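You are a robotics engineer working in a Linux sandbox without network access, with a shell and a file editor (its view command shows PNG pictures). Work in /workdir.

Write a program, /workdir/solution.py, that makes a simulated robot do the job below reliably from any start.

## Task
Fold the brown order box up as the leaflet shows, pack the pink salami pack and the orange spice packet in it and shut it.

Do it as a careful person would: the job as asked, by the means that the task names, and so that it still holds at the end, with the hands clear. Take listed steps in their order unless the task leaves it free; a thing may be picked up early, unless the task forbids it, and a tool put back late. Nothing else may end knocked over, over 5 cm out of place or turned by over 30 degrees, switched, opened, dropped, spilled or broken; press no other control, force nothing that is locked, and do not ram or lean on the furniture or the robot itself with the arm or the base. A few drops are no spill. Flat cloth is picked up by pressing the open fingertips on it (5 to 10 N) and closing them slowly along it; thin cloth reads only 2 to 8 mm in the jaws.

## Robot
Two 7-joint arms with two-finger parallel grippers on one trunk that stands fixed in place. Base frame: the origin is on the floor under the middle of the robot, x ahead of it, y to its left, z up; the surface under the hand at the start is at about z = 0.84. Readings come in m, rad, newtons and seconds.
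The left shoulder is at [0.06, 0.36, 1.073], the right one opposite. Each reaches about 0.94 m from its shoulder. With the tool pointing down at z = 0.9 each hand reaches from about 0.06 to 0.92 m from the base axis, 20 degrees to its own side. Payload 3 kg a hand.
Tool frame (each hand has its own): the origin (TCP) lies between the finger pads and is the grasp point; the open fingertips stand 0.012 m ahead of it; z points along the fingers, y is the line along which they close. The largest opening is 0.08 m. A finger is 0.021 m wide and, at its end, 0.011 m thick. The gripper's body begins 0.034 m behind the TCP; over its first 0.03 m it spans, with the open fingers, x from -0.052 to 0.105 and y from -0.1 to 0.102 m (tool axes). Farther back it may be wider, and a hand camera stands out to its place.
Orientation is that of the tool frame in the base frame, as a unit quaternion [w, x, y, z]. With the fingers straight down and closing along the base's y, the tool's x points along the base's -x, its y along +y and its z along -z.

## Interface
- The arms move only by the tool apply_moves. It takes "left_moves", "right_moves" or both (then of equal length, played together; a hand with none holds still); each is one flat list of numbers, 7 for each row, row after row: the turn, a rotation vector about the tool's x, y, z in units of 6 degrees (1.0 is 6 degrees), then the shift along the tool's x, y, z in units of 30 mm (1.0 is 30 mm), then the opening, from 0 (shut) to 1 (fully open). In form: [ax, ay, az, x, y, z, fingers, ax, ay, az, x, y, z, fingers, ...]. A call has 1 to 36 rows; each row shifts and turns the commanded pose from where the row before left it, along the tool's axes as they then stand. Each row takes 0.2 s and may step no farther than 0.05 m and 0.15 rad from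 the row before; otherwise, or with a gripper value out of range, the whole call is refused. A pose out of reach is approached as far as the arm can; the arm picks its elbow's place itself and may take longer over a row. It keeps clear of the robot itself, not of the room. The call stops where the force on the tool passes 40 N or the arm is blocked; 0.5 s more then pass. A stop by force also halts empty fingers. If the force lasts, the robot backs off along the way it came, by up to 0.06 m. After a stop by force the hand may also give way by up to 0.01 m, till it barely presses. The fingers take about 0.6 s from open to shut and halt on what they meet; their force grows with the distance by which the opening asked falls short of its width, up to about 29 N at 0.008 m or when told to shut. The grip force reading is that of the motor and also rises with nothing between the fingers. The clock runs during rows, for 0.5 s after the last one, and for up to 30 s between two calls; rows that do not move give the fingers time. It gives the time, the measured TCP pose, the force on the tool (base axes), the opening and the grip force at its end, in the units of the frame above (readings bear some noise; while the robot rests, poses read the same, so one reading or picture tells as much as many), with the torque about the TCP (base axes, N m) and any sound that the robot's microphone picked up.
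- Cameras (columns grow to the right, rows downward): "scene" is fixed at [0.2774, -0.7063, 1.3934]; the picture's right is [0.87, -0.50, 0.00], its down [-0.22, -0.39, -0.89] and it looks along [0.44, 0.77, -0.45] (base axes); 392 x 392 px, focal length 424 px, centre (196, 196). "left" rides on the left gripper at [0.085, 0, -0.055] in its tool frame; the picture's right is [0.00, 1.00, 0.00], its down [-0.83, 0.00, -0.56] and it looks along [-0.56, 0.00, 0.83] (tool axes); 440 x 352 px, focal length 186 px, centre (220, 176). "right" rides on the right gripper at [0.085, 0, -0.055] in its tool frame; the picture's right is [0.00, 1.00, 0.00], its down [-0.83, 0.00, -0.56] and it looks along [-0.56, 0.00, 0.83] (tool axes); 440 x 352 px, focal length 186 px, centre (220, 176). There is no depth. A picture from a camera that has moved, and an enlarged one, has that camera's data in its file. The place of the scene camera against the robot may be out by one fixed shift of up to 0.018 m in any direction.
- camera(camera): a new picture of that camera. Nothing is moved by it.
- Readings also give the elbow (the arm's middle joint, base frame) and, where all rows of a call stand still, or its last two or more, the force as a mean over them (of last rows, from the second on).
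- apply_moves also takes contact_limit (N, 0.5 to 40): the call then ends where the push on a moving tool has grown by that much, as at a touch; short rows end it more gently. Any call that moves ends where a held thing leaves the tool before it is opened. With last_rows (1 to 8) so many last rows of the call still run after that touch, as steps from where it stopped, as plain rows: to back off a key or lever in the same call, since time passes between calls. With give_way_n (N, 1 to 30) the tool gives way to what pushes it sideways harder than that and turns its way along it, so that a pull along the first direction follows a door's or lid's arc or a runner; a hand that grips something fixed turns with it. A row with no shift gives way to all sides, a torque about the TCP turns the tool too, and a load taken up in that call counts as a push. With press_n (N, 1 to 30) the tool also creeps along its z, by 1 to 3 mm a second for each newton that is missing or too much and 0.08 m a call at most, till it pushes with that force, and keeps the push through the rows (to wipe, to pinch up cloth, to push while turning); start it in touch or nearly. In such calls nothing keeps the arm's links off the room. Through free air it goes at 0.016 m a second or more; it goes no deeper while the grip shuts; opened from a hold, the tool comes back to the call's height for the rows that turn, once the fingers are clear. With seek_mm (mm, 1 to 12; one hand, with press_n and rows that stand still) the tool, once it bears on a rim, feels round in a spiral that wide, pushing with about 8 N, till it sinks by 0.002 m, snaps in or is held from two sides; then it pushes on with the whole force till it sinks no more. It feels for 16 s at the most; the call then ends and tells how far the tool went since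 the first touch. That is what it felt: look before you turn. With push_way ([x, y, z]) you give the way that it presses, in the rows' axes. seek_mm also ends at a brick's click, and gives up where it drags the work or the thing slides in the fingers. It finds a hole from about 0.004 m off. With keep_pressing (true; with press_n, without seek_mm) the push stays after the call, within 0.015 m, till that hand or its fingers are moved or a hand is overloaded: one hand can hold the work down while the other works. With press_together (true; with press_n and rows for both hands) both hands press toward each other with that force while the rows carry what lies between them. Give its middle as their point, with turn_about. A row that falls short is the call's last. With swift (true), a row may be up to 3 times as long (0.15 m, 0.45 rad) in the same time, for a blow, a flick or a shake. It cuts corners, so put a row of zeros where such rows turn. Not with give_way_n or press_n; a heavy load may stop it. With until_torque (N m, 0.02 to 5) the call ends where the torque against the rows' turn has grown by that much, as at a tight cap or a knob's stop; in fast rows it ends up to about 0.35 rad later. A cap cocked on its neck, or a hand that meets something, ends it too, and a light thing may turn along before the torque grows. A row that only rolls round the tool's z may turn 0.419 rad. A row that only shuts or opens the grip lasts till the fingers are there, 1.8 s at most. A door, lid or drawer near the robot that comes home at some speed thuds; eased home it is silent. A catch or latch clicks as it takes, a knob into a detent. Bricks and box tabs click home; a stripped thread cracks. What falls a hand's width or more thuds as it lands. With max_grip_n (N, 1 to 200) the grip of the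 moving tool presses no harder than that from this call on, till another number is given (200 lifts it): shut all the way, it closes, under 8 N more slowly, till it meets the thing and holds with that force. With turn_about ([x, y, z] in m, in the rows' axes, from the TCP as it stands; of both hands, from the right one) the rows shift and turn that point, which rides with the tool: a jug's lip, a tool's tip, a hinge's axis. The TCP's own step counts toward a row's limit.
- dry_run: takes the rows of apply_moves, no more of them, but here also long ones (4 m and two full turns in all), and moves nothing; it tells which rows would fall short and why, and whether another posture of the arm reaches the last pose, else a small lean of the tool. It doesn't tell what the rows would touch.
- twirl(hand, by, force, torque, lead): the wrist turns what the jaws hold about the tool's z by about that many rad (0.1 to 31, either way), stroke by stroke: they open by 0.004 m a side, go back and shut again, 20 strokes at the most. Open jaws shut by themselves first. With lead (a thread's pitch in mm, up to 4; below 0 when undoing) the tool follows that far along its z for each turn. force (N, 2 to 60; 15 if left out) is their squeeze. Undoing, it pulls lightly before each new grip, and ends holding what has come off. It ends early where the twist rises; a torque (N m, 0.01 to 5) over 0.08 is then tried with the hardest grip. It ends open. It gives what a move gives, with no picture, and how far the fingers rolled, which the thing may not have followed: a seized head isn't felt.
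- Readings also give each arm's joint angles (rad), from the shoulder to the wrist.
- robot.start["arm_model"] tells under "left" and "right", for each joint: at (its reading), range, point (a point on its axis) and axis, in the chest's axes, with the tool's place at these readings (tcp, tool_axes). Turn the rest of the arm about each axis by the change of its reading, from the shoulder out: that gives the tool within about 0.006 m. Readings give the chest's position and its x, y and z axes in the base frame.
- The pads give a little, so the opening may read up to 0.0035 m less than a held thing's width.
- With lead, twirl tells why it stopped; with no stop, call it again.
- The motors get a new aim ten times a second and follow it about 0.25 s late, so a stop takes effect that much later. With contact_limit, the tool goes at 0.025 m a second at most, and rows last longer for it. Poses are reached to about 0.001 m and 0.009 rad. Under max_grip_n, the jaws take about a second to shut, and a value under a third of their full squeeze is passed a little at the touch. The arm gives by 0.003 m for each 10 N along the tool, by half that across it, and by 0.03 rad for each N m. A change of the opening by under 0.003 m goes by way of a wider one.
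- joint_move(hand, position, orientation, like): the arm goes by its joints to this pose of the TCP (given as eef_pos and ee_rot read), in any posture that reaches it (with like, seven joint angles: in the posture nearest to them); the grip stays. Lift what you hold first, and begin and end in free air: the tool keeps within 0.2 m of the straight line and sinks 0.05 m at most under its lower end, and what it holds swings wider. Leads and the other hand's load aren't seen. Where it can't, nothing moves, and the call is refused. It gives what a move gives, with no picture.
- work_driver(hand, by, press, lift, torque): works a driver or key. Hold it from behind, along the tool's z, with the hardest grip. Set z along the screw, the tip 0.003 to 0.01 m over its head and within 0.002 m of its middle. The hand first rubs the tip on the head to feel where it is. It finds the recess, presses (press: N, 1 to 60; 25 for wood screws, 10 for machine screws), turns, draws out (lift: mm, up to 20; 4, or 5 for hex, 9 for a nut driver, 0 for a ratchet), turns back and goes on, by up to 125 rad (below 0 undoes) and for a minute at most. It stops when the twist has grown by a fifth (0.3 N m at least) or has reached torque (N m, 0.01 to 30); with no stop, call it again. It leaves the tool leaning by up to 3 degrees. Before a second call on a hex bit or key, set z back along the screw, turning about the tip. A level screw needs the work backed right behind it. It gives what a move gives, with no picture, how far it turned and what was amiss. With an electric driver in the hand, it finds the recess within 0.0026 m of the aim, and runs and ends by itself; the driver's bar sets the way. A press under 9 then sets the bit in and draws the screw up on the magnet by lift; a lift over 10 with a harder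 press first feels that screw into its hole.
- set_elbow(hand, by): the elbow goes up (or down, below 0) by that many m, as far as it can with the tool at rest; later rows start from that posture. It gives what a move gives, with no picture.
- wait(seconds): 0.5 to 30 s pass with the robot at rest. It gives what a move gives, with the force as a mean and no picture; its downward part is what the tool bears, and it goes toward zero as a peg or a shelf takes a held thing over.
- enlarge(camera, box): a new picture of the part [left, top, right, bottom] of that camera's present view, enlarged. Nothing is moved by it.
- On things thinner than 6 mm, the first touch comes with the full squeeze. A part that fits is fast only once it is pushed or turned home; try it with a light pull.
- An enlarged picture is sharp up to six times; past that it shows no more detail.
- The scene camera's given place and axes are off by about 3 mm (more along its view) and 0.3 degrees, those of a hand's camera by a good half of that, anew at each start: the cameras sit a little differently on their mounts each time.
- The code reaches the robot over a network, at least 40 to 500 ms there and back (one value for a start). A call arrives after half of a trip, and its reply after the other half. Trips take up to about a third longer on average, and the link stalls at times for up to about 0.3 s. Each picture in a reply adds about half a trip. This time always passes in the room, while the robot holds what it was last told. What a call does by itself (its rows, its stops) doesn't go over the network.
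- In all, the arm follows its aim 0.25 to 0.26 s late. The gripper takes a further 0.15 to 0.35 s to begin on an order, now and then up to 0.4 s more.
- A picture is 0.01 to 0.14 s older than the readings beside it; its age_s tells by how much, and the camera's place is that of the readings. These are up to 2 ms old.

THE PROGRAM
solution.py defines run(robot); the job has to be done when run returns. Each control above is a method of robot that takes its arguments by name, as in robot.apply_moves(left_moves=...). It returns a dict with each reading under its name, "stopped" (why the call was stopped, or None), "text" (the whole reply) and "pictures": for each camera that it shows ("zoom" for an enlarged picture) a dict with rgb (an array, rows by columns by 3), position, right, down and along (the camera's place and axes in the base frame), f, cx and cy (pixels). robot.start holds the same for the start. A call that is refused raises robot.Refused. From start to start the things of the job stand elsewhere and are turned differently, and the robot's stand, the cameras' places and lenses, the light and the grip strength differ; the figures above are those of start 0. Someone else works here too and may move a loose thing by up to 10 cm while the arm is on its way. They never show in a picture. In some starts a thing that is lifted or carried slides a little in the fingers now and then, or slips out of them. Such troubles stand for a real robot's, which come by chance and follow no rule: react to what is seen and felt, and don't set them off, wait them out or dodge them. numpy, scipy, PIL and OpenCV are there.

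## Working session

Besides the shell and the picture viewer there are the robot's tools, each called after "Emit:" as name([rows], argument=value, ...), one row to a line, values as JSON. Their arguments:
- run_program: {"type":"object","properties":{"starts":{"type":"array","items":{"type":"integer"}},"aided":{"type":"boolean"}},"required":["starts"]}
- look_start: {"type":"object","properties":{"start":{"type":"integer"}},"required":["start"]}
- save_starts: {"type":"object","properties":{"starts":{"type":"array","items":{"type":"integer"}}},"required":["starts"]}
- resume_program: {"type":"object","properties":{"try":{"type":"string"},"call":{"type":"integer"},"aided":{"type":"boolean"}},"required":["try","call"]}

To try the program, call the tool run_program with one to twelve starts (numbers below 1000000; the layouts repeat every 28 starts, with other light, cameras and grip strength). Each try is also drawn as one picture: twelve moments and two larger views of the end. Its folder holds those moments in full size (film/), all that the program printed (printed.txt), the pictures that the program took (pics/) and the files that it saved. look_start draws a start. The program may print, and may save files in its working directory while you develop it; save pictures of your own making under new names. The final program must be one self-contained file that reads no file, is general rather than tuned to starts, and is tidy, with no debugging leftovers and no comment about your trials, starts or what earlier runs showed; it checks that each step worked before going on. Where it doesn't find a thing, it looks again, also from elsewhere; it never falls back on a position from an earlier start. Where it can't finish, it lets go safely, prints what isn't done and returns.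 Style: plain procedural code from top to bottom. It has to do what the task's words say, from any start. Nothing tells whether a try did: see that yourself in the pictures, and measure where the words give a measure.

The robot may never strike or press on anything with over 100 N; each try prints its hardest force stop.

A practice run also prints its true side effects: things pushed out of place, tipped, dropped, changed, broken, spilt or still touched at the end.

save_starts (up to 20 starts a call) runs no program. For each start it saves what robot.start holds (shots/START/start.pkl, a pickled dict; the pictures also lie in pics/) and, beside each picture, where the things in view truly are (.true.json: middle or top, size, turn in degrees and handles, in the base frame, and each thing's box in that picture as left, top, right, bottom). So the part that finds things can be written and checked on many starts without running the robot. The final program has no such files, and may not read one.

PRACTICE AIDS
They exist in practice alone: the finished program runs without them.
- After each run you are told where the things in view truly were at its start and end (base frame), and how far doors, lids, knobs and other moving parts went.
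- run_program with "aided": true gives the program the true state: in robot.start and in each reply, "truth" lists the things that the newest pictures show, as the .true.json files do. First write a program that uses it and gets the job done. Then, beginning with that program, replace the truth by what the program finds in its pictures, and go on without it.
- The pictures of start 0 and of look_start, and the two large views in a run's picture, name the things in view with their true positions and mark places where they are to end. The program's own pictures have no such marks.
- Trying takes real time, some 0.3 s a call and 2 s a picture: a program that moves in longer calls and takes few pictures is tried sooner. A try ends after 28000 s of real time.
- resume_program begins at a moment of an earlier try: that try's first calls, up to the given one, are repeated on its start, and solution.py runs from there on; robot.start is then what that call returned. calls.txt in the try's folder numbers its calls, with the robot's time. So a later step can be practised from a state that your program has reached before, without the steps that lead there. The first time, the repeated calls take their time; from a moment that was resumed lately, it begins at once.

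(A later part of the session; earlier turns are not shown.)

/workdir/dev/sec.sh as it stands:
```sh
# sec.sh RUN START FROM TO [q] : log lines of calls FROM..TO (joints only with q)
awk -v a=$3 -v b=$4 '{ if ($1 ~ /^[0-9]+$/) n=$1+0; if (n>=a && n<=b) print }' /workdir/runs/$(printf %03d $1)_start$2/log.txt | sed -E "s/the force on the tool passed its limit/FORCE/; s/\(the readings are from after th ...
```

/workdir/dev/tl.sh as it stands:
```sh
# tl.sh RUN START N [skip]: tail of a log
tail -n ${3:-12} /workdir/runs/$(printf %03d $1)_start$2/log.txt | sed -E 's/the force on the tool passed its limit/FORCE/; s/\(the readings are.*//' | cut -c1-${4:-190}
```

```bash
cd /workdir; cat dev/p4_steps.py
```

```text
# ---------------------------------------------------------------- laying the blank ready

def counter_goal(inward, along, yaw):
    """The (x, y, yaw) of a place given from the counter's edge."""
    x, y, _ = rot_z(scene['bearing']) @ [scene['edge'] + inward, along, 0]
    return x, y, yaw + scene['bearing']


def work_line(tray_room):
    """How far along the counter the box is worked on: clear of tray and leaflet, within both arms' reach."""
    shoulder = SHOULDER[RIGHT] @ rot_z(scene['bearing'])[:2, :2]
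    within_reach = shoulder[1] + np.sqrt(max(0, 745 ** 2 - (scene['edge'] + 70 - shoulder[0]) ** 2))
    return max(scene['tray'][1] + tray_room, scene['leaflet'][1] + 40, within_reach)


def work_place(tray_room):
    return counter_goal(np.clip(578 - scene['edge'], 58, 80), work_line(tray_room), -90)


def crowding(points, ahead=0, beside=0):
    """How far points on the counter come into the room of the tray or, with some margins, of the leaflet."""
    points = points * unit(-scene['bearing'])
    tray = 125 - np.abs(points - complex(*scene['tray']))
    leaflet = np.minimum(points.real + ahead - scene['leaflet'][0], scene['leaflet'][1] + beside - points.imag) + 10
    return np.maximum(0, np.maximum(tray, leaflet))


def danger(place, yaw):
    """How far the flat blank crowds other things, or is too near to falling off the counter."""
    outline = place[..., None] + RIM_PLACE[::12] @ [1, 1j, 0] * unit(yaw)[..., None]
    inward = ((place + BLANK_MIDDLE * unit(yaw)) * unit(-scene['bearing'])).real - scene['edge']
    return crowding(outline).max(-1) + np.maximum(0, 60 - inward)


def slid(place, yaw, edge, way, length):
    """The blank's place and yaw after a finger has pushed at a point of its edge."""
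    moment = (np.conj(edge - BLANK_MIDDLE) * way).imag
    travel = length / (1 + (moment / BLANK_RADIUS) ** 2)
    turn = np.degrees(travel * moment / BLANK_RADIUS ** 2)
    return place + BLANK_MIDDLE * (unit(yaw) - unit(yaw + turn)) + way * travel * unit(yaw + turn / 2), yaw + turn


def misplacement(place, yaw, goal):
    shift = place + BLANK_MIDDLE * unit(yaw) - complex(*goal[:2]) - BLANK_MIDDLE * unit(goal[2])
    return np.hypot(np.abs(shift), 2.5 * (yaw - goal[2]))


def choose_push(place, yaw, goal):
    """The first push (edge point, way, length) of the best row of pushes toward the goal, or None."""
    best, least = None, misplacement(place, yaw, goal) - 4
    places, yaws, firsts = np.array([place]), np.array([yaw]), None
    for depth in range(6):
        after, turned_to = slid(places[:, None, None], yaws[:, None, None], PUSH_EDGES[:, None], PUSH_WAYS[:, None], PUSH_LENGTHS)
        finger = after + (PUSH_EDGES - 22 * PUSH_WAYS)[:, None] * unit(turned_to)
        dangers = danger(after, turned_to)
        allowed = ((np.abs(finger - complex(*SHOULDER[LEFT])) < 790) & (crowding(finger, 20, 100) == 0)
                   & (np.abs(turned_to - turned_to[..., :1]) < 35) & (dangers < dangers[..., :1] + 1))
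        pushes = np.argwhere(np.logical_and.accumulate(allowed, axis=2) & (PUSH_LENGTHS > 0))
        if not len(pushes):
            break
        places, yaws = after[tuple(pushes.T)], turned_to[tuple(pushes.T)]
        firsts = firsts[pushes[:, 0]] if depth else pushes[:, 1:]
        costs = misplacement(places, yaws, goal) + 2 * dangers[tuple(pushes.T)] + 9 * depth
        order = np.argsort(costs)
        if costs[order[0]] < least:
            (point, length), least = firsts[order[0]], costs[order[0]]
            best = PUSH_EDGES[point], PUSH_WAYS[point], PUSH_LENGTHS[length]
        cells = np.round(np.c_[places.real / 25, places.imag / 25, yaws / 8])[order]
        kept = order[np.sort(np.unique(cells, axis=0, return_index=True)[1])[:120]]
        places, yaws, firsts = places[kept], yaws[kept], firsts[kept]
    return best


def push_blank(robot, edge, way, length):
    place, yaw = complex(state['x'], state['y']), state['yaw']

    def finger(travel, gap, height=CARD / 2):
        now, turned_to = slid(place, yaw, edge, way, travel)
        normal = way * unit(turned_to)
        slant = turned_to + np.angle(way, deg=True) - scene['bearing']
        point = now + edge * unit(turned_to) - normal * (gap + 9 * abs(cos(slant)) + FLANK * abs(sin(slant)))
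        return np.array([point.real, point.imag, scene['height'] + height + 12]), tool(180 + scene['bearing']), NARROW

    move(robot, LEFT, finger(0, 11, 40), finger(0, 11, 7), step=45)
    sink_to(robot, LEFT, finger(0, 11))
    move(robot, LEFT, *[finger(travel, 0) for travel in np.linspace(0, length, length // 12 + 2)],
         finger(length, 0), finger(length, 6, 3), finger(length, 8, 40))
    place, yaw = slid(place, yaw, edge, way, length)
    state.update(x=place.real, y=place.imag, yaw=yaw)


def ready_place():
    """Where the flat blank is to lie: turned so far that the left hand reaches beyond its tuck."""
    for yaw in range(-52, -27, 4):
        goal = counter_goal(62, work_line(320), yaw)
        wrist = complex(*goal[:2]) + (-45 + 313j) * unit(goal[2])
        if abs(wrist - complex(*SHOULDER[LEFT])) < 760:
            break
    return goal


def lay_blank_ready(robot):
    """Push the blank by its edges to where both hands reach what they need of it."""
    goal = ready_place()
    for _ in range(24):
        look_at_blank(robot)
        state['yaw'] = (state['yaw'] - goal[2] + 180) % 360 - 180 + goal[2]
        place = complex(state['x'], state['y'])
        off = misplacement(place, state['yaw'], goal)
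        chosen = off > 20 and choose_push(place, state['yaw'], goal)
        if not chosen:
            break
        with suppress(Failed):
            push_blank(robot, *chosen)
    require(off < 45, 'the flat box could not be laid ready')


# ---------------------------------------------------------------- back and front wall

def hold_base(robot, u):
    axes = tool(-90, 25)
    move(robot, RIGHT, put([u, 0, 30], axes, NARROW, (9, 0, 12)), put([u, 0, 16], axes, NARROW, (9, 0, 12)), step=20)
    bear_down(robot, RIGHT, 24)


def lift_edge(robot, hand, force, way, arc, axis, stages):
    """Lift a flat flap by pushing against its edge while rising along `arc`, a function of the angle."""
    push_till_felt(robot, hand, force, way)
    for first, last in zip(stages, stages[1:]):
        angles = np.linspace(first, last, int((last - first) / 2.3) + 2)[1:]
        push(robot, hand, force, turned((first + 5) * np.array(axis)) @ way,
             *[shifted(hand, arc(angle) - arc(first)) for angle in angles])


def lift_lid_end(robot):
    """Bend the back wall up a little, so that a finger gets under the far end of the lid."""
    edge, way = np.array([-100, 181.8, 0]), np.array([0.33, -0.944, 0])

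    def arc(angle):
        return np.array([0, 135.4 * cos(angle), 135.4 * sin(angle)])

    def finger(point):
        return put(point, tool(199), NARROW, (0, -FLANK, 12))

    move(robot, LEFT, finger(edge - 10 * way + 60 * UP), finger(edge - 10 * way + 7 * UP), step=40)
    sink_to(robot, LEFT, finger(edge - 10 * way + UP))
    lift_edge(robot, LEFT, 8, way, arc, (1, 0, 0), (0, 14, 42))
    low = edge + arc(12) - arc(0)
    move(robot, LEFT, *[shifted(LEFT, arc(angle) - arc(42) - (42 - angle) / 7 * way) for angle in np.linspace(38.5, 14, 8)],
         finger(low - 7 * way), finger(low - 13 * way), finger(low - 30 * way + 50 * UP))


def tuck_pinch_pose(back_wall, lid, tuck, opening=0, rise=0, lean=0):
    """The fingers on the end of the tuck, in line with it, for these angles of the three creases."""
    point = (lid_hinge(back_wall) + rot_x(back_wall + lid) @ [-45, 89.7, 0]
             + rot_x(back_wall + lid + tuck) @ [0, 45, 0] + rise * UP)
    return put(point, rot_x(back_wall + lid + tuck - 90) @ tool(180, lean), opening, (0, 0, 0))


def fold_back_wall(robot):
    """Raise the back wall with the lid on it, and fold it far over so that it stays up."""
    def scoop(angle, radius, opening=80):
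        point = [-45, 46.4 + radius * cos(angle), radius * sin(angle)]
        return put(point, rot_x(-20) @ tool(180), opening, (0, opening / 2, 0))

    go_near(robot, RIGHT, put([120, -40, 230], tool(-90, 10)))
    swing_to(robot, RIGHT, put([60, -20, 150], tool(-90, 25)), [-0.1, 0.8, 0.85, 1.6, -1, 0.7, 0.3])
    if card_point('tuck', 0, 251)[2] < 25:
        hold_base(robot, -30)
        look(robot, [LEFT])
        lift_lid_end(robot)
        ease_off(robot, RIGHT)
        move(robot, RIGHT, shifted(RIGHT, [0, 0, 25]), step=8)
    hold_base(robot, 60)
    look(robot, [LEFT], {'back wall': max(12, state['back wall'])})
    require(card_point('tuck', 0, 251)[2] > 22, 'the lid did not come up off the counter')

    now = bearing(card_point('tuck', 0, 251)[1:] - [46.4, 0])
    move(robot, LEFT, scoop(now + 15, 244), scoop(now, 222), step=40)
    move(robot, LEFT, scoop(now - 7.5, 212), step=15)
    move(robot, LEFT, *[scoop(angle, 202, np.interp(angle, (50, 75), (80, 24))) for angle in np.arange(now - 7.5, 85, 3.3)])
    move(robot, LEFT, scoop(88, 195, 24), step=12)
    move(robot, LEFT, tuck_pinch_pose(90, 12, 4, 24), step=12)
    state.update({'back wall': 90, 'lid': 3, 'tuck': 1})
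    pinch(robot, LEFT, 'tuck')
    move(robot, RIGHT, shifted(RIGHT, [0, -10, 20]), shifted(RIGHT, [70, -55, 55]), shifted(RIGHT, [150, -170, 130]), step=40)

    for first, last, lid, tuck in ((90, 110, 12, 10), (110, 130, 10, 6), (130, 148, 5, 0), (148, 120, 3, 0), (120, 81, 3, 0)):
        angles = np.linspace(first, last, abs(last - first) // 5 + 2)[1:]
        move(robot, LEFT, *[tuck_pinch_pose(angle, lid, tuck, rise=1) for angle in angles], step=48, swing=8)
    done.add('back wall folded')
    drag_to_edge(robot)


def drag_to_edge(robot):
    """Drag the blank by its tuck till the front wall sticks out over the counter's edge, and let go."""
    carry(robot, LEFT, counter_goal(53, work_line(340) + 5, -90))
    grip(robot, LEFT, 56)
    move(robot, LEFT, backed_off(aim[LEFT], 50))
    look(robot, BOTH, {'back wall': 66})


def overhang():
    """How far the front wall's crease, at the right hand's place, lies in from the counter's edge."""
    return (put([62, -46.4, 0], np.eye(3), spot=(0, 0, 0))[0] @ rot_z(scene['bearing']))[0] - scene['edge']


def raise_back_wall(robot):
    if 'back wall folded' not in done:
        fold_back_wall(robot)
    for _ in range(2):
        if -20 < overhang() < 22 and abs(state['yaw'] + 90 - scene['bearing']) < 12:
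            break
        pose = tuck_pinch_pose(state['back wall'], state['lid'], state['tuck'], 50)
        move(robot, LEFT, backed_off(pose, 50, 30), backed_off(pose, 40), pose)
        pinch(robot, LEFT, 'tuck')
        move(robot, LEFT, tuck_pinch_pose(81, 3, 0, rise=1), step=12)
        drag_to_edge(robot)
    require(state['back wall'] > 50, 'the back wall does not stay up')
    require(-20 < overhang() < 22, "the front wall does not stick out over the counter's edge")


def front_pinch_pose(side, u, lean, angle, opening=0, rise=0):
    """The fingers on the front wall's upper edge, near one of its ends."""
    point = [side * u, -46.4 - 50 * cos(angle), 1.5 + 50 * sin(angle) + rise]
    return put(point, rot_x(90 - angle) @ tool(90 - 90 * side, lean), opening, (0, 0, 0))


def turn_up_front_wall(robot):
    """Pinch the front wall where it sticks out, turn it up, and slide the blank back onto the counter."""
    def wall(angle, opening=0, rise=0):
        return front_pinch_pose(RIGHT, 62, 12, angle, opening, rise)

    grip(robot, RIGHT, 40)
    swing_to(robot, RIGHT, backed_off(wall(0, 40), 45, 120), [0.91, 0.74, 0.26, 2.08, -2.06, 1.57, 1.19])
    move(robot, RIGHT, backed_off(wall(0, 40), 45), step=40)
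    move(robot, RIGHT, wall(0, 40), step=15)
    pinch(robot, RIGHT, 'front wall')
    state['front wall'] = 44
    move(robot, RIGHT, *[wall(angle) for angle in np.linspace(0, 98, 19)[1:]], wall(92), wall(86, rise=0.5))
    carry(robot, RIGHT, work_place(340))
    move(robot, RIGHT, *[wall(angle) for angle in (78, 70, 62, 54)])
    grip(robot, RIGHT, 40)
    move(robot, RIGHT, backed_off(aim[RIGHT], 40), backed_off(aim[RIGHT], 40, 60))
    look(robot, BOTH, {'front wall': 44})


def fold_front_wall(robot):
    """Raise the front wall, and push it far over so that it stays upright."""
    def finger(angle, radius=50, gap=0):
        point = [-20, -46.4 - gap, 1.5] + rot_x(-angle) @ [0, -radius, -1.5]
        return put(point, tool(-90), NARROW, (-9, 0, 12))

    if state['front wall'] < 25:
        turn_up_front_wall(robot)
        require(state['front wall'] > 25, 'the front wall did not come up')
    holder = tool(0, 25)
    move(robot, RIGHT, put([145, 0, 90], holder, 72), put([145, 0, 30], holder, 72), step=40)
    move(robot, RIGHT, put([145, 0, 12], holder, 72, (9, 0, 12)), step=20)
    bear_down(robot, RIGHT, 30)

    now = state['front wall'] + 4
    move(robot, LEFT, finger(80, 110, 50), finger(now, 50, 20), step=40)
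    for first, last in ((now, 130), (130, 150), (150, 166), (166, 130), (130, 80)):
        move(robot, LEFT, *[finger(angle) for angle in np.linspace(first, last, int(abs(last - first) / 5) + 3)])
    move(robot, LEFT, finger(75, 50, 10), shifted(LEFT, [-80, -20, 70]))
    ease_off(robot, RIGHT)
    move(robot, RIGHT, shifted(RIGHT, [20, 0, 80]))
    look(robot, BOTH, {'front wall': 84, ('front ear', LEFT): -9, ('front ear', RIGHT): -9})
    require(state['front wall'] > 77, 'the front wall does not stay upright')


# ---------------------------------------------------------------- the side walls

def hold_front_wall(robot, hand):
    """Pinch the front wall, and hold the box down by it."""
    u, lean = (62, 34) if hand == LEFT else (56, 28)
    pose = front_pinch_pose(hand, u, lean, state['front wall'], 32)
    move(robot, hand, backed_off(pose, 60, 60), backed_off(pose, 45), step=40)
    move(robot, hand, pose, step=15)
    pinch(robot, hand, 'front wall')
    move(robot, hand, front_pinch_pose(hand, u, lean, 88, rise=0.5))
    state['front wall'] = 88
    bear_down(robot, hand, 12)


def release(robot, hand, opening):
    ease_off(robot, hand)
    grip(robot, hand, opening)
    move(robot, hand, backed_off(aim[hand], 60))


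def fold_back_ear(robot, side):
    """Push the ear in by its outer corner, then stroke it against the back wall."""
    wall = state['back wall']
    pushed_wall, leans = (max(76, wall), (28, 28, 25, 18, 15)) if side == RIGHT else (88, (20, 20, 14, 8, 8))

    def corner(ear, wall, yaw, lean, gap):
        point = [0, 46.4, 1.5] + rot_x(wall) @ [side * (84.9 + 42.6 * cos(ear)), 42, 42.6 * sin(ear)]
        return put(point, tool(-90 + side * yaw, lean), 80, (3, side * (54 + gap), 4))

    def stroke(u, gap):
        point = [side * u, 44.9 + 38 * cos(wall) / sin(wall) - gap, 38]
        return put(point, tool(-90, leans[4]), 64, (-9, side * 46, 12))

    start = corner(0, wall, 45, leans[0], 10)
    move(robot, side, backed_off(start, 70, 30), backed_off(start, 40), step=40)
    move(robot, side, start, step=15)
    move(robot, side, corner(0, wall, 45, leans[0], -2), corner(12, pushed_wall, 42, leans[1], -2),
         corner(30, pushed_wall, 25, leans[2], -2), corner(55, (pushed_wall + wall) / 2, 5, leans[3], 0), step=6, swing=4.5)
    move(robot, side, stroke(100, 20), stroke(86, 26), stroke(68, 28), stroke(55, 19), stroke(49, 9), step=8)
    move(robot, side, stroke(55, 20), stroke(68, 29), stroke(86, 31), step=6)
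    move(robot, side, stroke(106, 29), backed_off(stroke(106, 29), 60), step=20)


def fold_front_ear(robot, side):
    """Push the ear in from the front, then stroke it against the front wall."""
    def finger(u, v, z=36):
        return put([side * u, v, z], tool(-90), 48, (9, side * 38, 12))

    move(robot, side, finger(102, -80, 100), finger(102, -80))
    move(robot, side, finger(102, -35), finger(102, -35), finger(64, -34), finger(52, -37), step=8)
    move(robot, side, finger(64, -35), finger(92, -35), step=7)
    move(robot, side, finger(110, -35), finger(130, -31, 70))


def lift_side(robot, side):
    """Bend the end of the side strip up, so that a finger gets under it."""
    def arc(angle):
        return np.array([side * 64 * cos(angle), 0, 64 * sin(angle) + min(9, 0.45 * angle)])

    def finger(z):
        return put([side * 224, -24, z], tool(-90), NARROW, (0, side * FLANK, 12))

    move(robot, side, finger(60), step=40)
    move(robot, side, finger(7))
    sink_to(robot, side, finger(1.2))
    lift_edge(robot, side, 6, np.array([-side, 0, 0]), arc, (0, -side, 0), (0, 12, 28, 45))
    move(robot, side, *[shifted(side, arc(angle) - arc(45)) for angle in (38, 30, 22)])
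    move(robot, side, shifted(side, [side * 15, 0, 0]))


def raise_side(robot, side):
    """Scoop the side strip up against the ears, and bend its end over them."""
    def finger(u, z, opening=80, lean=20):
        return put([side * u, -22, z], rot_y(side * lean) @ tool(-90), opening, (0, -side * opening / 2, 12))

    move(robot, side, finger(232, 60), finger(230, 7), finger(214, 7), step=20)
    angles = np.arange(10, 91, 4)
    move(robot, side, *[finger(84.3 + radius * cos(angle), radius * sin(angle) - 11, np.interp(angle, (40, 90), (80, 40)))
                        for angle, radius in zip(angles, np.interp(angles, (8, 30), (128, 123)))])
    move(robot, side, *[finger(88 + 46 * cos(angle), 63 + 46 * sin(angle), 36, angle / 6) for angle in range(100, 171, 10)])
    move(robot, side, finger(52, 92, 36, 28), finger(100, 102, 40), finger(160, 100, 40), step=12)


def wall_pose(side, z, opening, lean=0):
    """The fingers astride a side wall."""
    return put([side * 85, -12, z], tool(-90, lean), opening)


def roll_side(robot, side, lean):
    """Roll the inner wall down over the ears with one finger, and squeeze the double wall together."""
    def finger(u, z, opening=64):
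        return put([side * u, -12, z], tool(-90, lean), opening, (0, side * opening / 2, 12))

    move(robot, side, finger(190, 135), finger(190, 94), step=40)
    move(robot, side, finger(150, 94), finger(110, 97), finger(75, 92), finger(63, 78), finger(61, 54), step=8)
    move(robot, side, finger(61, 53, 48), finger(61, 53, 32), finger(61, 50, 32), step=4)
    move(robot, side, finger(62, 40, 30), finger(64, 28, 28), finger(68, 26, 24), step=6)
    move(robot, side, wall_pose(side, 26, 0, lean), step=2, max_grip_n=200)
    grip(robot, side, 0)
    require(7 < reading[side]['opening'] < 16, 'the inner wall did not roll in')
    state.update({('outer wall', side): 90, ('wall top', side): 70, ('inner wall', side): 110})


def click_home(robot, side, heard_before):
    """Slide the lightly closed fingers down the double wall till its tab clicks into the base."""
    move(robot, side, *[aim[side]] * 4, max_grip_n=5)
    for force in (12, 20, 30, 30):
        if not any('click' in sound for sound in sounds[heard_before:]):
            push(robot, side, force, -UP)
    require(any('click' in sound for sound in sounds[heard_before:]), "the side wall's tab did not click home")
    locked = [(name, side) for name in ('front ear', 'back ear', 'outer wall', 'wall top', 'inner wall')]
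    state.update(dict.fromkeys(locked, 90))
    done.update(locked)
    ease_off(robot, side)
    grip(robot, side, 24, max_grip_n=200)


def seat_side_wall(robot, side):
    """Press a side wall fully home with the palm."""
    move(robot, side, wall_pose(side, 30, 24), step=15)
    move(robot, side, wall_pose(side, 21, 24), step=5)
    push_till_felt(robot, side, 25, -UP)


def raise_outer_wall(robot, side):
    """Fold in a side's ears and raise its strip, while the other hand holds the front wall."""
    hold_front_wall(robot, -side)
    look(robot, [side])
    if state['outer wall', side] > 20:
        return
    ears = {('back ear', side): 80, ('front ear', side): 85}
    if state['back ear', side] < 30:
        fold_back_ear(robot, side)
    if state['front ear', side] < 30:
        fold_front_ear(robot, side)
    look(robot, [side], {'back wall': state['back wall'] - 10 * (side == RIGHT), **ears})
    require(all(state[ear] > 30 for ear in ears), 'the ears do not stay folded in')
    state.update(ears)
    done.update(ears)
    lift_side(robot, side)
    raise_side(robot, side)
    look(robot, [side], {('outer wall', side): 46, ('wall top', side): 33})
    require(state['outer wall', side] > 20, 'the side wall did not come up')


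def behind_tuck_pose(angle, radius=203, gap=0):
    """The left hand's far finger behind the end of the upright lid."""
    point = [-45, 46.4 + radius * cos(angle) + gap, 1.5 + radius * sin(angle)]
    return put(point, tool(180, 20), 48, (0, 24, 0))


def hold_back_wall_upright(robot):
    """Change the left hand's hold from the front wall to the tuck; the right one steadies the box meanwhile.

    The back ear passes under the side wall's top only while that is still open.
    """
    def strip(z):
        return put([130, -8, z], tool(-90, 10), 80, (0, 0, 0))

    if state['inner wall', RIGHT] < 70:
        move(robot, RIGHT, strip(175), strip(135), step=40)
        move(robot, RIGHT, strip(92), step=15)
        pinch(robot, RIGHT, 'side strip')
    else:
        move(robot, RIGHT, wall_pose(RIGHT, 130, 50, 10), wall_pose(RIGHT, 27, 50, 10), step=20)
        grip(robot, RIGHT, 0)
    release(robot, LEFT, 48)
    go_near(robot, LEFT, watch_pose(LEFT))
    now = bearing(card_point('tuck', 0, 251)[1:] - [46.4, 1.5])
    move(robot, LEFT, behind_tuck_pose(now + 18, 260), behind_tuck_pose(now, 240), behind_tuck_pose(now, 204, 22), step=40)
    move(robot, LEFT, *[behind_tuck_pose(angle) for angle in np.linspace(now, 92, 18)])
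    move(robot, LEFT, tuck_pinch_pose(88, 8, 4, 24, lean=20), step=8)
    pinch(robot, LEFT, 'tuck')
    bear_down(robot, LEFT, 5)
    release(robot, RIGHT, 80)
    look(robot, [RIGHT], {'back wall': 88, 'lid': 8, 'tuck': 4})
    require(state['back wall'] > 81, 'the back wall did not come upright')


def build_right_side(robot):
    if ('inner wall', RIGHT) in done:
        return
    raise_outer_wall(robot, RIGHT)
    if np.hypot(*box_origin()[:2] - work_place(240)[:2]) > 15:
        ease_off(robot, LEFT)
        carry(robot, LEFT, work_place(240))
        bear_down(robot, LEFT, 12)
        look(robot, [RIGHT])
    hold_back_wall_upright(robot)
    heard_before = len(sounds)
    roll_side(robot, RIGHT, 10)
    click_home(robot, RIGHT, heard_before)
    ease_off(robot, LEFT)
    grip(robot, LEFT, 48)
    move(robot, LEFT, shifted(LEFT, [0, 22, 0]), step=8)
    seat_side_wall(robot, RIGHT)
    grip(robot, RIGHT, 0)
    bear_down(robot, RIGHT, 16)
    state.update({'back wall': 83, 'lid': 3, 'tuck': 1})


def take_side_wall(robot, side):
    """Hold the box by a side wall, leaning clear of the lid's wing, unless the hand does so already."""
    if reading[side]['force'][2] < 8:
        pose = put([side * 85, -16, 36], tool(-90, 30 if side == RIGHT else 16), 30)
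        move(robot, side, backed_off(pose, 60, 60), backed_off(pose, 50), step=40)
        move(robot, side, pose, step=12)
        grip(robot, side, 0, max_grip_n=200)
        require(7 < reading[side]['opening'] < 13, f'the {NAME[side]} hand did not get hold of the side wall')
        bear_down(robot, side, 14)


def open_lid_wide(robot):
    """Bend the lid back out of the way, with the left hand astride the tuck."""
    def finger(angle, beyond=0):
        radius, lean = np.interp(angle, (0, 70), (108, 125)) + beyond, np.interp(angle, (0, 70), (12, 0))
        point = [-45, 52 + radius * cos(angle), 64 + radius * sin(angle)]
        return put(point, rot_x(lean) @ tool(180, 20), 56, (0, -28, 12))

    if reading[RIGHT]['force'][2] < 8:
        take_side_wall(robot, RIGHT)
        move(robot, LEFT, finger(lid_elevation() + 12, 65), step=40)
    start = lid_elevation() + 12
    move(robot, LEFT, finger(start), step=10)
    for first, last in ((start, 40), (40, -8), (-8, 60)):
        move(robot, LEFT, *[finger(angle) for angle in np.linspace(first, last, 17)[1:]])
    move(robot, LEFT, shifted(LEFT, [-150, -60, 40]))
    release(robot, RIGHT, 30)
    look(robot, BOTH, {'lid': -45})
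    require(state['lid'] < -25, 'the lid does not stay open')


def build_left_side(robot):
    if ('inner wall', LEFT) in done:
        return
    raise_outer_wall(robot, LEFT)
    heard_before = len(sounds)
    roll_side(robot, LEFT, 0)
    click_home(robot, LEFT, heard_before)
    seat_side_wall(robot, LEFT)
    release(robot, LEFT, 24)
    release(robot, RIGHT, 32)
    look(robot, BOTH)
```

```bash
cd /workdir; for s in 14 0 8 23 22 7 6 17 21; do echo "### $s"; grep -E "^==|PRINT|!!|REFUSED|Error" runs/065_start$s/log.txt | awk '/== shut_lid/{exit} {print}' | grep -v "^==" | sed -E 's/ q[-0-9.,]+ / /; s/the force on the tool passed its limit/FORCE/; s/\(the readings are.*//; s/\|.*!!/!!/' | grep -v "contact_limit\|heard.*click\|feel_counter" | cut -c1-170; done
```

```text
### 14
### 0
### 8
 639 fold_wing:1212 L -78,57,117.6 F-1,1,1 w2.2 !! ['the left forearm leant on something, up to 4 N']
### 23
 656 fold_tuck:1233 L -29,130,234.4 F0,-0,1 w47.7 !! ['left OOR: row 6 (row 6: the arm is stretched; short by 0.008 m and 0.0 rad)']
PRINT prepare_tuck: the left hand cannot reach its place
 662 let_go:1426 L -31,128,242.0 F-0,-1,-0 w63.8 !! ['left OOR: row 1 (row 1: the arm is stretched; short by 0.009 m and 0.0 rad)']
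PRINT while letting go: the left hand cannot reach its place
 685 fold_tuck:1233 L -28,131,234.7 F-0,-1,1 w47.6 !! ['left OOR: row 6 (row 6: the arm is stretched; short by 0.008 m and 0.0 rad)']
PRINT prepare_tuck: the left hand cannot reach its place
 691 let_go:1426 L -31,130,242.3 F-1,-1,0 w63.9 !! ['left OOR: row 1 (row 1: the arm is stretched; short by 0.009 m and 0.0 rad)']
PRINT while letting go: the left hand cannot reach its place
 718 fold_tuck:1233 L -32,131,238.5 F-0,0,0 w47.8 !! ['left OOR: row 6 (row 6: the arm is stretched; short by 0.015 m and 0.017 rad)']
PRINT prepare_tuck: the left hand cannot reach its place
 724 let_go:1426 L -34,129,248.8 F-0,-1,0 w63.6 !! ['left OOR: row 1 (row 1: the arm is stretched; short by 0.006 m and 0.0 rad)']
PRINT while letting go: the left hand cannot reach its place
PRINT Not done: prepare tuck, pack salami, pack spice, shut lid
### 22
### 7
 165 go_near:529 L -115,213,89.2 F-1,-1,7 w80.0 !! ['stopped in row 2 (right hand): FORCE at 40 N 
PRINT pack_spice: the right hand did not get hold of the spice packet
### 6
### 17
PRINT prepare_right_wing: the right wing does not stay folded
PRINT prepare_right_wing: the right hand did not get hold of the wing
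PRINT prepare_right_wing: the right hand did not get hold of the wing
PRINT Not done: prepare right wing, prepare left wing, prepare tuck, pack salami, pack spice, shut lid
### 21
```

```bash
cd /workdir; awk '/== shut_lid/{f=1} f{print}' runs/065_start7/log.txt | sed -E 's/ q[-0-9.,]+ / /; s/the force on the tool passed its limit/FORCE/; s/\(the readings are.*//; s/ \| salami.*t[0-9.None]+ //; s/ cov[0-9.]+ mis/ m/' | cut -c1-190 | head -90
```

```text
== shut_lid call 761 t=789.0 real 2554s
 762 go_near:529 L -177,20,348.6 F0,0,0 w80.0 | FW=87 BW=82 L=-37 TF=43 LW=91 RW=91 | box -1,-0,1| spice [-4.   7.4 29.2] 1 t0
 765 go_near:529 R 174,21,351.0 F-0,0,0 w79.5 | L=-37 TF=43 LW=91 RW=91 | box -1,-0,1| spice [-4.   7.4 29.2] 1 t0
 FIT30 lr 610,160,-88.3 FW=88 BW=80 L=-34 TF=43 LW=90 RW=91 m0.29 1.8s || err 0.7,-1.2,-0.3 
 769 hold_wall_top:1338 R 88,-5,84.7 F-0,0,0 w55.9 | FW=87 BW=82 L=-37 TF=43 LW=91 RW=91 | box -1,-1,0| spice [-4.   6.8 29.2] 0 t0
 771 hold_wall_top:1339 R 88,-6,69.6 F1,0,-0 w55.9 | FW=87 BW=82 L=-37 TF=43 RW=91 | box -1,-1,0| spice [-4.   6.8 29.2] 0 t0
 773 bear_down:492 R 88,-5,62.6 F1,-3,19 w55.6 | FW=87 BW=82 L=-36 TF=43 RW=91 | box -1,-1,0| spice [-4.   6.8 29.2] 0 t0
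 775 go_near:529 L -176,21,348.1 F0,0,0 w80.0 | FW=87 BW=82 L=-36 TF=43 RW=91 | box -1,-1,0| spice [-4.   6.8 29.2] 0 t0
 FIT31 l 610,160,-88.3 FW=88 BW=80 L=-34 TF=43 LW=90 RW=92 m0.26 0.8s || err 0.3,-0.9,-0.3 
 779 bring_lid_over:1351 L -31,158,198.2 F-1,-1,-0 w4.5 | FW=87 BW=82 L=-36 TF=43 LW=91 RW=91 | box -1,-0,0| spice [-3.6  8.1 29.2] 0 t0
 781 bring_lid_over:1352 L -14,159,117.9 F-3,2,3 w4.3 | FW=87 BW=82 L=-55 TF=67 LW=91 RW=91 | box -1,0,0| spice [-3.6  8.1 30.2] 0 t0
 783 bring_lid_over:1354 L -14,43,155.5 F-1,2,6 w4.6 | FW=87 BW=82 L=20 TF=68 LW=91 RW=91 | box -1,2,-1!! ['stopped in row 22 (left hand): FORCE at 43 N 
PRINT shut_lid: the left hand was stopped: stopped in row 22 (left hand): FORCE at 43 N 
 785 ease_off:497 L -13,41,155.6 F-0,1,2 w4.5 | FW=87 BW=82 L=20 TF=64 LW=91 RW=91 | box -1,2,-1| spice [-4.5  9.1 29.2] 0 t0
 787 let_go:1422 L -14,42,156.0 F0,0,1 w20.5 | FW=87 BW=82 L=23 TF=60 LW=91 RW=91 | box -2,1,-1| spice [-4.5  9.1 29.2] 0 t0
 789 let_go:1426 L -197,46,206.4 F0,0,0 w20.5 | FW=87 BW=82 L=6 TF=55 LW=91 RW=91 | box -2,1,-1| spice [-4.5  9.1 29.2] 0 t0
 791 ease_off:497 R 88,-3,63.2 F1,0,-0 w55.7 | FW=87 BW=82 L=6 TF=55 LW=91 RW=91 | box -2,1,-1| spice [-4.5  9.1 29.2] 0 t0
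 793 let_go:1422 R 88,-3,62.9 F0,-0,0 w71.8 | FW=87 BW=82 L=6 TF=55 LW=91 RW=91 | box -2,1,-1| spice [-4.5  9.1 29.2] 0 t0
 795 let_go:1426 R 191,-5,211.2 F-0,1,-0 w71.8 | L=6 TF=55 LW=91 RW=91 | box -2,1,-1| spice [-4.5  9.1 29.2] 0 t0
 797 go_near:529 L -177,21,348.5 F-0,-0,-0 w80.3 | FW=87 BW=82 L=6 TF=55 LW=91 RW=91 | box -2,1,-1| spice [-4.5  9.1 29.2] 0 t0
 800 go_near:529 R 176,18,347.2 F1,1,1 w80.0 | L=6 TF=55 LW=91 RW=91 | box -2,1,-1| spice [-4.5  9.1 29.2] 0 t0
 FIT32 lr 613,161,-88.8 FW=86 BW=85 TF=58 LW=90 RW=93 m0.35 2.2s || err 2.2,-0.8,0.2 BW+4 L-5 TF+3
 804 go_near:529 L -175,19,349.0 F-0,0,0 w80.3 | BW=82 L=6 TF=55 LW=91 RW=91 | box -1,-2,-0| spice [-3.6  5.7 29.2] 1 t0
 807 go_near:529 R 177,20,348.4 F-1,-1,1 w80.0 | L=6 TF=55 LW=91 RW=91 | box -1,-2,-0| spice [-3.6  5.7 29.2] 1 t0
 FIT33 lr 612,161,-88.7 FW=87 BW=81 L=7 TF=55 LW=90 RW=92 m0.36 2.0s || err 0.9,-0.9,0.3 
 811 hold_wall_top:1338 R 88,-7,83.0 F-0,-1,-0 w55.6 | FW=87 BW=82 L=6 TF=55 LW=91 RW=91 | box -1,-1,-0| spice [-3.7  7.2 29.2] 1 t0
 813 hold_wall_top:1339 R 88,-5,68.9 F1,0,-0 w55.6 | FW=87 BW=82 L=6 TF=55 LW=91 RW=91 | box -1,-1,-0| spice [-3.7  7.2 29.2] 1 t0
 815 bear_down:492 R 87,-5,63.3 F1,-3,19 w55.4 | FW=87 BW=82 L=6 TF=55 LW=91 RW=91 | box -1,-1,-0| spice [-4.7  7.2 29.2] 1 t0
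 817 go_near:529 L -177,19,348.1 F-0,1,1 w80.3 | FW=87 BW=82 L=6 TF=55 LW=91 RW=91 | box -1,-1,-0| spice [-4.7  7.2 29.2] 1 t0
 FIT34 l 611,161,-89.0 FW=88 BW=81 L=7 TF=56 LW=89 RW=92 m0.32 0.8s || err -0.1,-0.8,-0.0 
 821 bring_lid_over:1351 L -30,54,200.5 F0,-0,0 w3.3 | FW=87 BW=82 L=6 TF=55 LW=91 RW=91 | box -1,0,0| spice [-4.6  7.8 29.2] 1 t0
 823 bring_lid_over:1352 L -10,93,160.7 F-0,-0,-0 w3.3 | FW=87 BW=82 L=-6 TF=57 LW=91 RW=91 | box -1,1,0| spice [-3.6  7.8 29.2] 1 t0
 825 bring_lid_over:1354 L -12,-14,77.4 F-1,1,4 w3.7 | FW=87 BW=82 L=90 TF=38 LW=91 RW=91 | box -6,18,-10| spice [-8.3 25.9 29.2] -9 t0
 827 bring_lid_over:1355 L -11,29,127.3 F-1,-1,1 w3.3 | FW=87 BW=82 L=54 TF=45 LW=91 RW=91 | box -7,21,-12| spice [-8.3 28.9 29.2] -11 t0
 829 bring_lid_over:1356 L -42,37,198.5 F-1,-0,0 w3.4 | FW=87 BW=82 L=46 TF=45 LW=91 RW=91 | box -7,21,-12| spice [-8.2 29.9 29.2] -11 t0
 831 go_near:529 L -175,21,347.7 F0,-0,-1 w79.9 | FW=87 BW=82 L=46 TF=45 LW=91 RW=91 | box -7,21,-12| spice [-8.2 29.9 29.2] -11 t0
 FIT35 l 631,168,-101.8 FW=88 BW=81 L=44 TF=58 LW=89 RW=92 m0.33 1.4s || err -1.2,-0.9,-0.8 TF+12
 835 guide_tuck_in:1367 L -11,4,146.4 F-1,-0,-0 w79.9 | FW=87 BW=82 L=46 TF=48 LW=91 RW=91 | box -1,1,1| spice [-4.1  9.1 29.2] 2 t0
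 837 guide_tuck_in:1368 L -10,13,95.0 F1,-2,1 w80.0 | FW=87 BW=82 L=57 TF=104 LW=91 RW=91 | box -2,2,1| spice [-5.1  8.9 29.2] 2 t0
 839 guide_tuck_in:1370 L -10,4,71.8 F1,-2,0 w80.0 | FW=87 BW=82 L=73 TF=96 LW=91 RW=91 | box -2,2,-0| spice [-5.3  9.8 29.2] 1 t0
 841 guide_tuck_in:1371 L -9,-5,76.4 F-0,0,-0 w79.9 | FW=87 BW=82 L=73 TF=94 LW=91 RW=91 | box -2,3,-0| spice [-5.3  9.8 29.2] 1 t0
 843 guide_tuck_in:1372 L -10,-4,136.1 F-0,0,-2 w79.9 | FW=87 BW=82 L=73 TF=94 LW=91 RW=91 | box -2,3,-0| spice [-5.3  9.8 29.2] 1 t0
 845 go_near:529 L -174,19,348.6 F-0,0,-1 w79.9 | FW=87 BW=82 L=73 TF=94 LW=91 RW=91 | box -2,3,-0| spice [-5.3  9.8 29.2] 1 t0
 FIT36 l 635,167,-101.3 FW=88 BW=82 L=73 TF=106 LW=89 RW=92 m0.41 1.2s || err 0.9,-1.9,0.7 TF+12
 849 press_lid_down:1380 L -9,1,97.3 F-0,0,-0 w3.8 | FW=87 BW=82 L=73 TF=94 LW=91 RW=91 | box -2,-1,-1| spice [-4.8  6.  29.2] 0 t0
 851 press_lid_down:1381 L -8,-6,63.1 F-1,1,3 w4.2 | FW=86 BW=82 L=99 TF=79 LW=91 RW=91 | box -2,-1,-1| spice [-4.8  6.  29.2] 0 t0
 853 press_lid_down:1382 L -9,-6,122.3 F-0,-0,1 w4.1 | FW=86 BW=82 L=99 TF=80 LW=91 RW=91 | box -2,-1,-1| spice [-4.8  6.  29.2] 0 t0
 855 square_back_wall:1389 L -8,84,52.0 F0,0,1 w4.1 | FW=86 BW=82 L=99 TF=80 LW=91 RW=91 | box -2,-1,-1| spice [-4.8  6.  29.2] 0 t0
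 857 square_back_wall:1390 L -9,60,53.5 F1,3,1 w3.3 | FW=86 BW=90 L=91 TF=88 LW=91 RW=91 | box -2,-2,0| spice [-4.8  6.  29.2] 0 t0
 859 square_back_wall:1391 L -9,68,53.1 F0,-0,-1 w4.2 | FW=86 BW=89 L=91 TF=88 LW=91 RW=91 | box -2,-2,0| spice [-4.8  6.  29.2] 0 t0
 861 square_back_wall:1392 L -10,82,110.1 F-0,0,-1 w4.2 | FW=86 BW=89 L=91 TF=88 LW=91 RW=91 | box -2,-2,0| spice [-4.8  6.  29.2] 0 t0
 863 ease_off:497 R 97,-5,60.6 F-0,3,8 w56.1 | FW=86 BW=89 L=90 TF=88 LW=91 RW=91 | box -2,-2,0| spice [-4.8  6.  29.2] 0 t0
 865 shut_lid:1410 R 166,-5,146.9 F0,-0,-1 w56.0 | FW=86 BW=89 L=90 TF=88 LW=91 RW=91 | box -2,-2,0| spice [-4.8  6.  29.2] 0 t0
 867 go_near:529 L -175,18,350.1 F1,1,-0 w80.2 | FW=86 BW=89 L=90 TF=88 LW=91 RW=91 | box -2,-2,0| spice [-4.8  6.  29.2] 0 t0
 870 go_near:529 R 175,20,345.2 F-1,-1,-0 w79.7 | FW=86 BW=89 L=90 TF=88 LW=91 RW=91 | box -2,-2,0| spice [-4.8  6.  29.2] 0 t0
 FIT37 lr 634,168,-101.0 FW=88 BW=89 L=82 TF=83 LW=89 RW=92 m0.52 2.3s || L-8 TF-6
PRINT shut_lid: the lid does not stay shut
 874 ease_off:497 L -175,21,350.0 F0,-0,0 w80.2 | FW=86 BW=89 L=90 TF=88 LW=91 RW=91
 876 let_go:1422 L -174,21,350.0 F0,-0,-0 w80.2 | FW=86 BW=89 L=90 TF=88 LW=91 RW=91
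 878 let_go:1426 L -203,19,395.3 F0,0,-0 w80.2 | FW=86 BW=89 L=90 TF=88 LW=91 RW=91
 880 ease_off:497 R 176,20,345.2 F0,0,0 w79.7 | FW=86 BW=89 L=90 TF=88 LW=91 RW=91
 882 let_go:1422 R 176,20,345.2 F-0,0,-0 w79.7 | FW=86 BW=89 L=90 TF=88 LW=91 RW=91
 884 let_go:1426 R 195,20,394.6 F-1,-1,-0 w79.7 | FW=86 BW=89 L=90 TF=88 LW=91 RW=91
 886 go_near:529 L -177,21,347.7 F0,0,-0 w80.2 | FW=86 BW=89 L=90 TF=88 LW=91 RW=91
 889 go_near:529 R 177,19,348.8 F-0,-1,0 w79.7 | FW=86 BW=89 L=90 TF=88 LW=91 RW=91
 FIT38 lr 634,168,-101.0 FW=89 BW=89 L=83 TF=81 LW=89 RW=92 m0.52 2.2s || FW+3 L-8 TF-7
 893 go_near:529 L -177,20,348.1 F-0,0,0 w80.2 | FW=86 BW=89 L=90 TF=88 LW=91 RW=91
 896 go_near:529 R 175,21,348.1 F-0,0,0 w79.7 | FW=86 BW=89 L=90 TF=88 LW=91 RW=91
 FIT39 lr 634,169,-100.9 FW=88 BW=89 L=82 TF=82 LW=89 RW=91 m0.51 2.7s || L-8 TF-7
 900 hold_wall_top:1338 R 89,-5,83.9 F0,-0,-1 w55.9 | FW=86 BW=89 L=90 TF=88 LW=91 RW=91
 902 hold_wall_top:1339 R 87,-5,69.1 F-0,0,-1 w55.9 | FW=86 BW=89 L=90 TF=88 LW=91 RW=91
 904 bear_down:492 R 86,-5,64.0 F1,-3,19 w55.7 | FW=86 BW=89 L=90 TF=88 LW=91 RW=91
 906 go_near:529 L -177,20,348.0 F-0,-0,-0 w80.2 | FW=86 BW=89 L=90 TF=88 LW=91 RW=91
 FIT40 l 637,169,-99.7 FW=86 BW=93 L=78 TF=84 LW=89 RW=91 m0.45 1.1s || BW+4 L-12 TF-5
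 910 press_lid_down:1380 L -11,-17,79.8 F-1,1,0 w3.4 | FW=86 BW=89 L=90 TF=88 LW=91 RW=91
 912 press_lid_down:1381 L -11,-16,63.4 F1,-2,3 w3.0 | FW=86 BW=89 L=92 TF=88 LW=91 RW=91
 914 press_lid_down:1382 L -11,-16,123.2 F-0,0,-0 w3.1 | FW=86 BW=89 L=92 TF=88 LW=91 RW=91
 916 square_back_wall:1389 L -11,85,51.7 F1,-0,1 w3.1 | FW=86 BW=89 L=92 TF=88 LW=91 RW=91
 918 square_back_wall:1390 L -11,60,52.1 F1,-0,-1 w3.1 | FW=86 BW=89 L=92 TF=88 LW=91 RW=91
 920 square_back_wall:1391 L -11,68,52.2 F1,0,1 w3.1 | FW=86 BW=89 L=92 TF=88 LW=91 RW=91
 922 square_back_wall:1392 L -11,81,108.2 F0,1,-0 w3.1 | FW=86 BW=89 L=92 TF=88 LW=91 RW=91
 924 ease_off:497 R 88,-9,63.4 F1,1,6 w55.4 | FW=86 BW=89 L=92 TF=88 LW=91 RW=91
 926 shut_lid:1410 R 157,-10,151.2 F-1,-0,1 w55.5 | FW=86 BW=89 L=92 TF=88 LW=91 RW=91
 928 go_near:529 L -177,18,345.6 F0,-0,0 w80.0 | FW=86 BW=89 L=92 TF=88 LW=91 RW=91
 931 go_near:529 R 177,19,347.6 F-0,-0,0 w79.7 | FW=86 BW=89 L=92 TF=88 LW=91 RW=91
 FIT41 lr 635,169,-100.9 FW=87 BW=89 L=82 TF=82 LW=89 RW=91 m0.51 1.9s || L-9 TF-5
PRINT shut_lid: the lid does not stay shut
 935 ease_off:497 R 176,26,347.1 F-0,-1,-0 w79.7 | FW=86 BW=89 L=92 TF=88 LW=91 RW=91
 937 let_go:1422 R 176,26,347.1 F0,-0,-0 w79.7 | FW=86 BW=89 L=92 TF=88 LW=91 RW=91
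 939 let_go:1426 R 193,27,394.7 F1,1,0 w79.7 | FW=86 BW=89 L=92 TF=88 LW=91 RW=91
```

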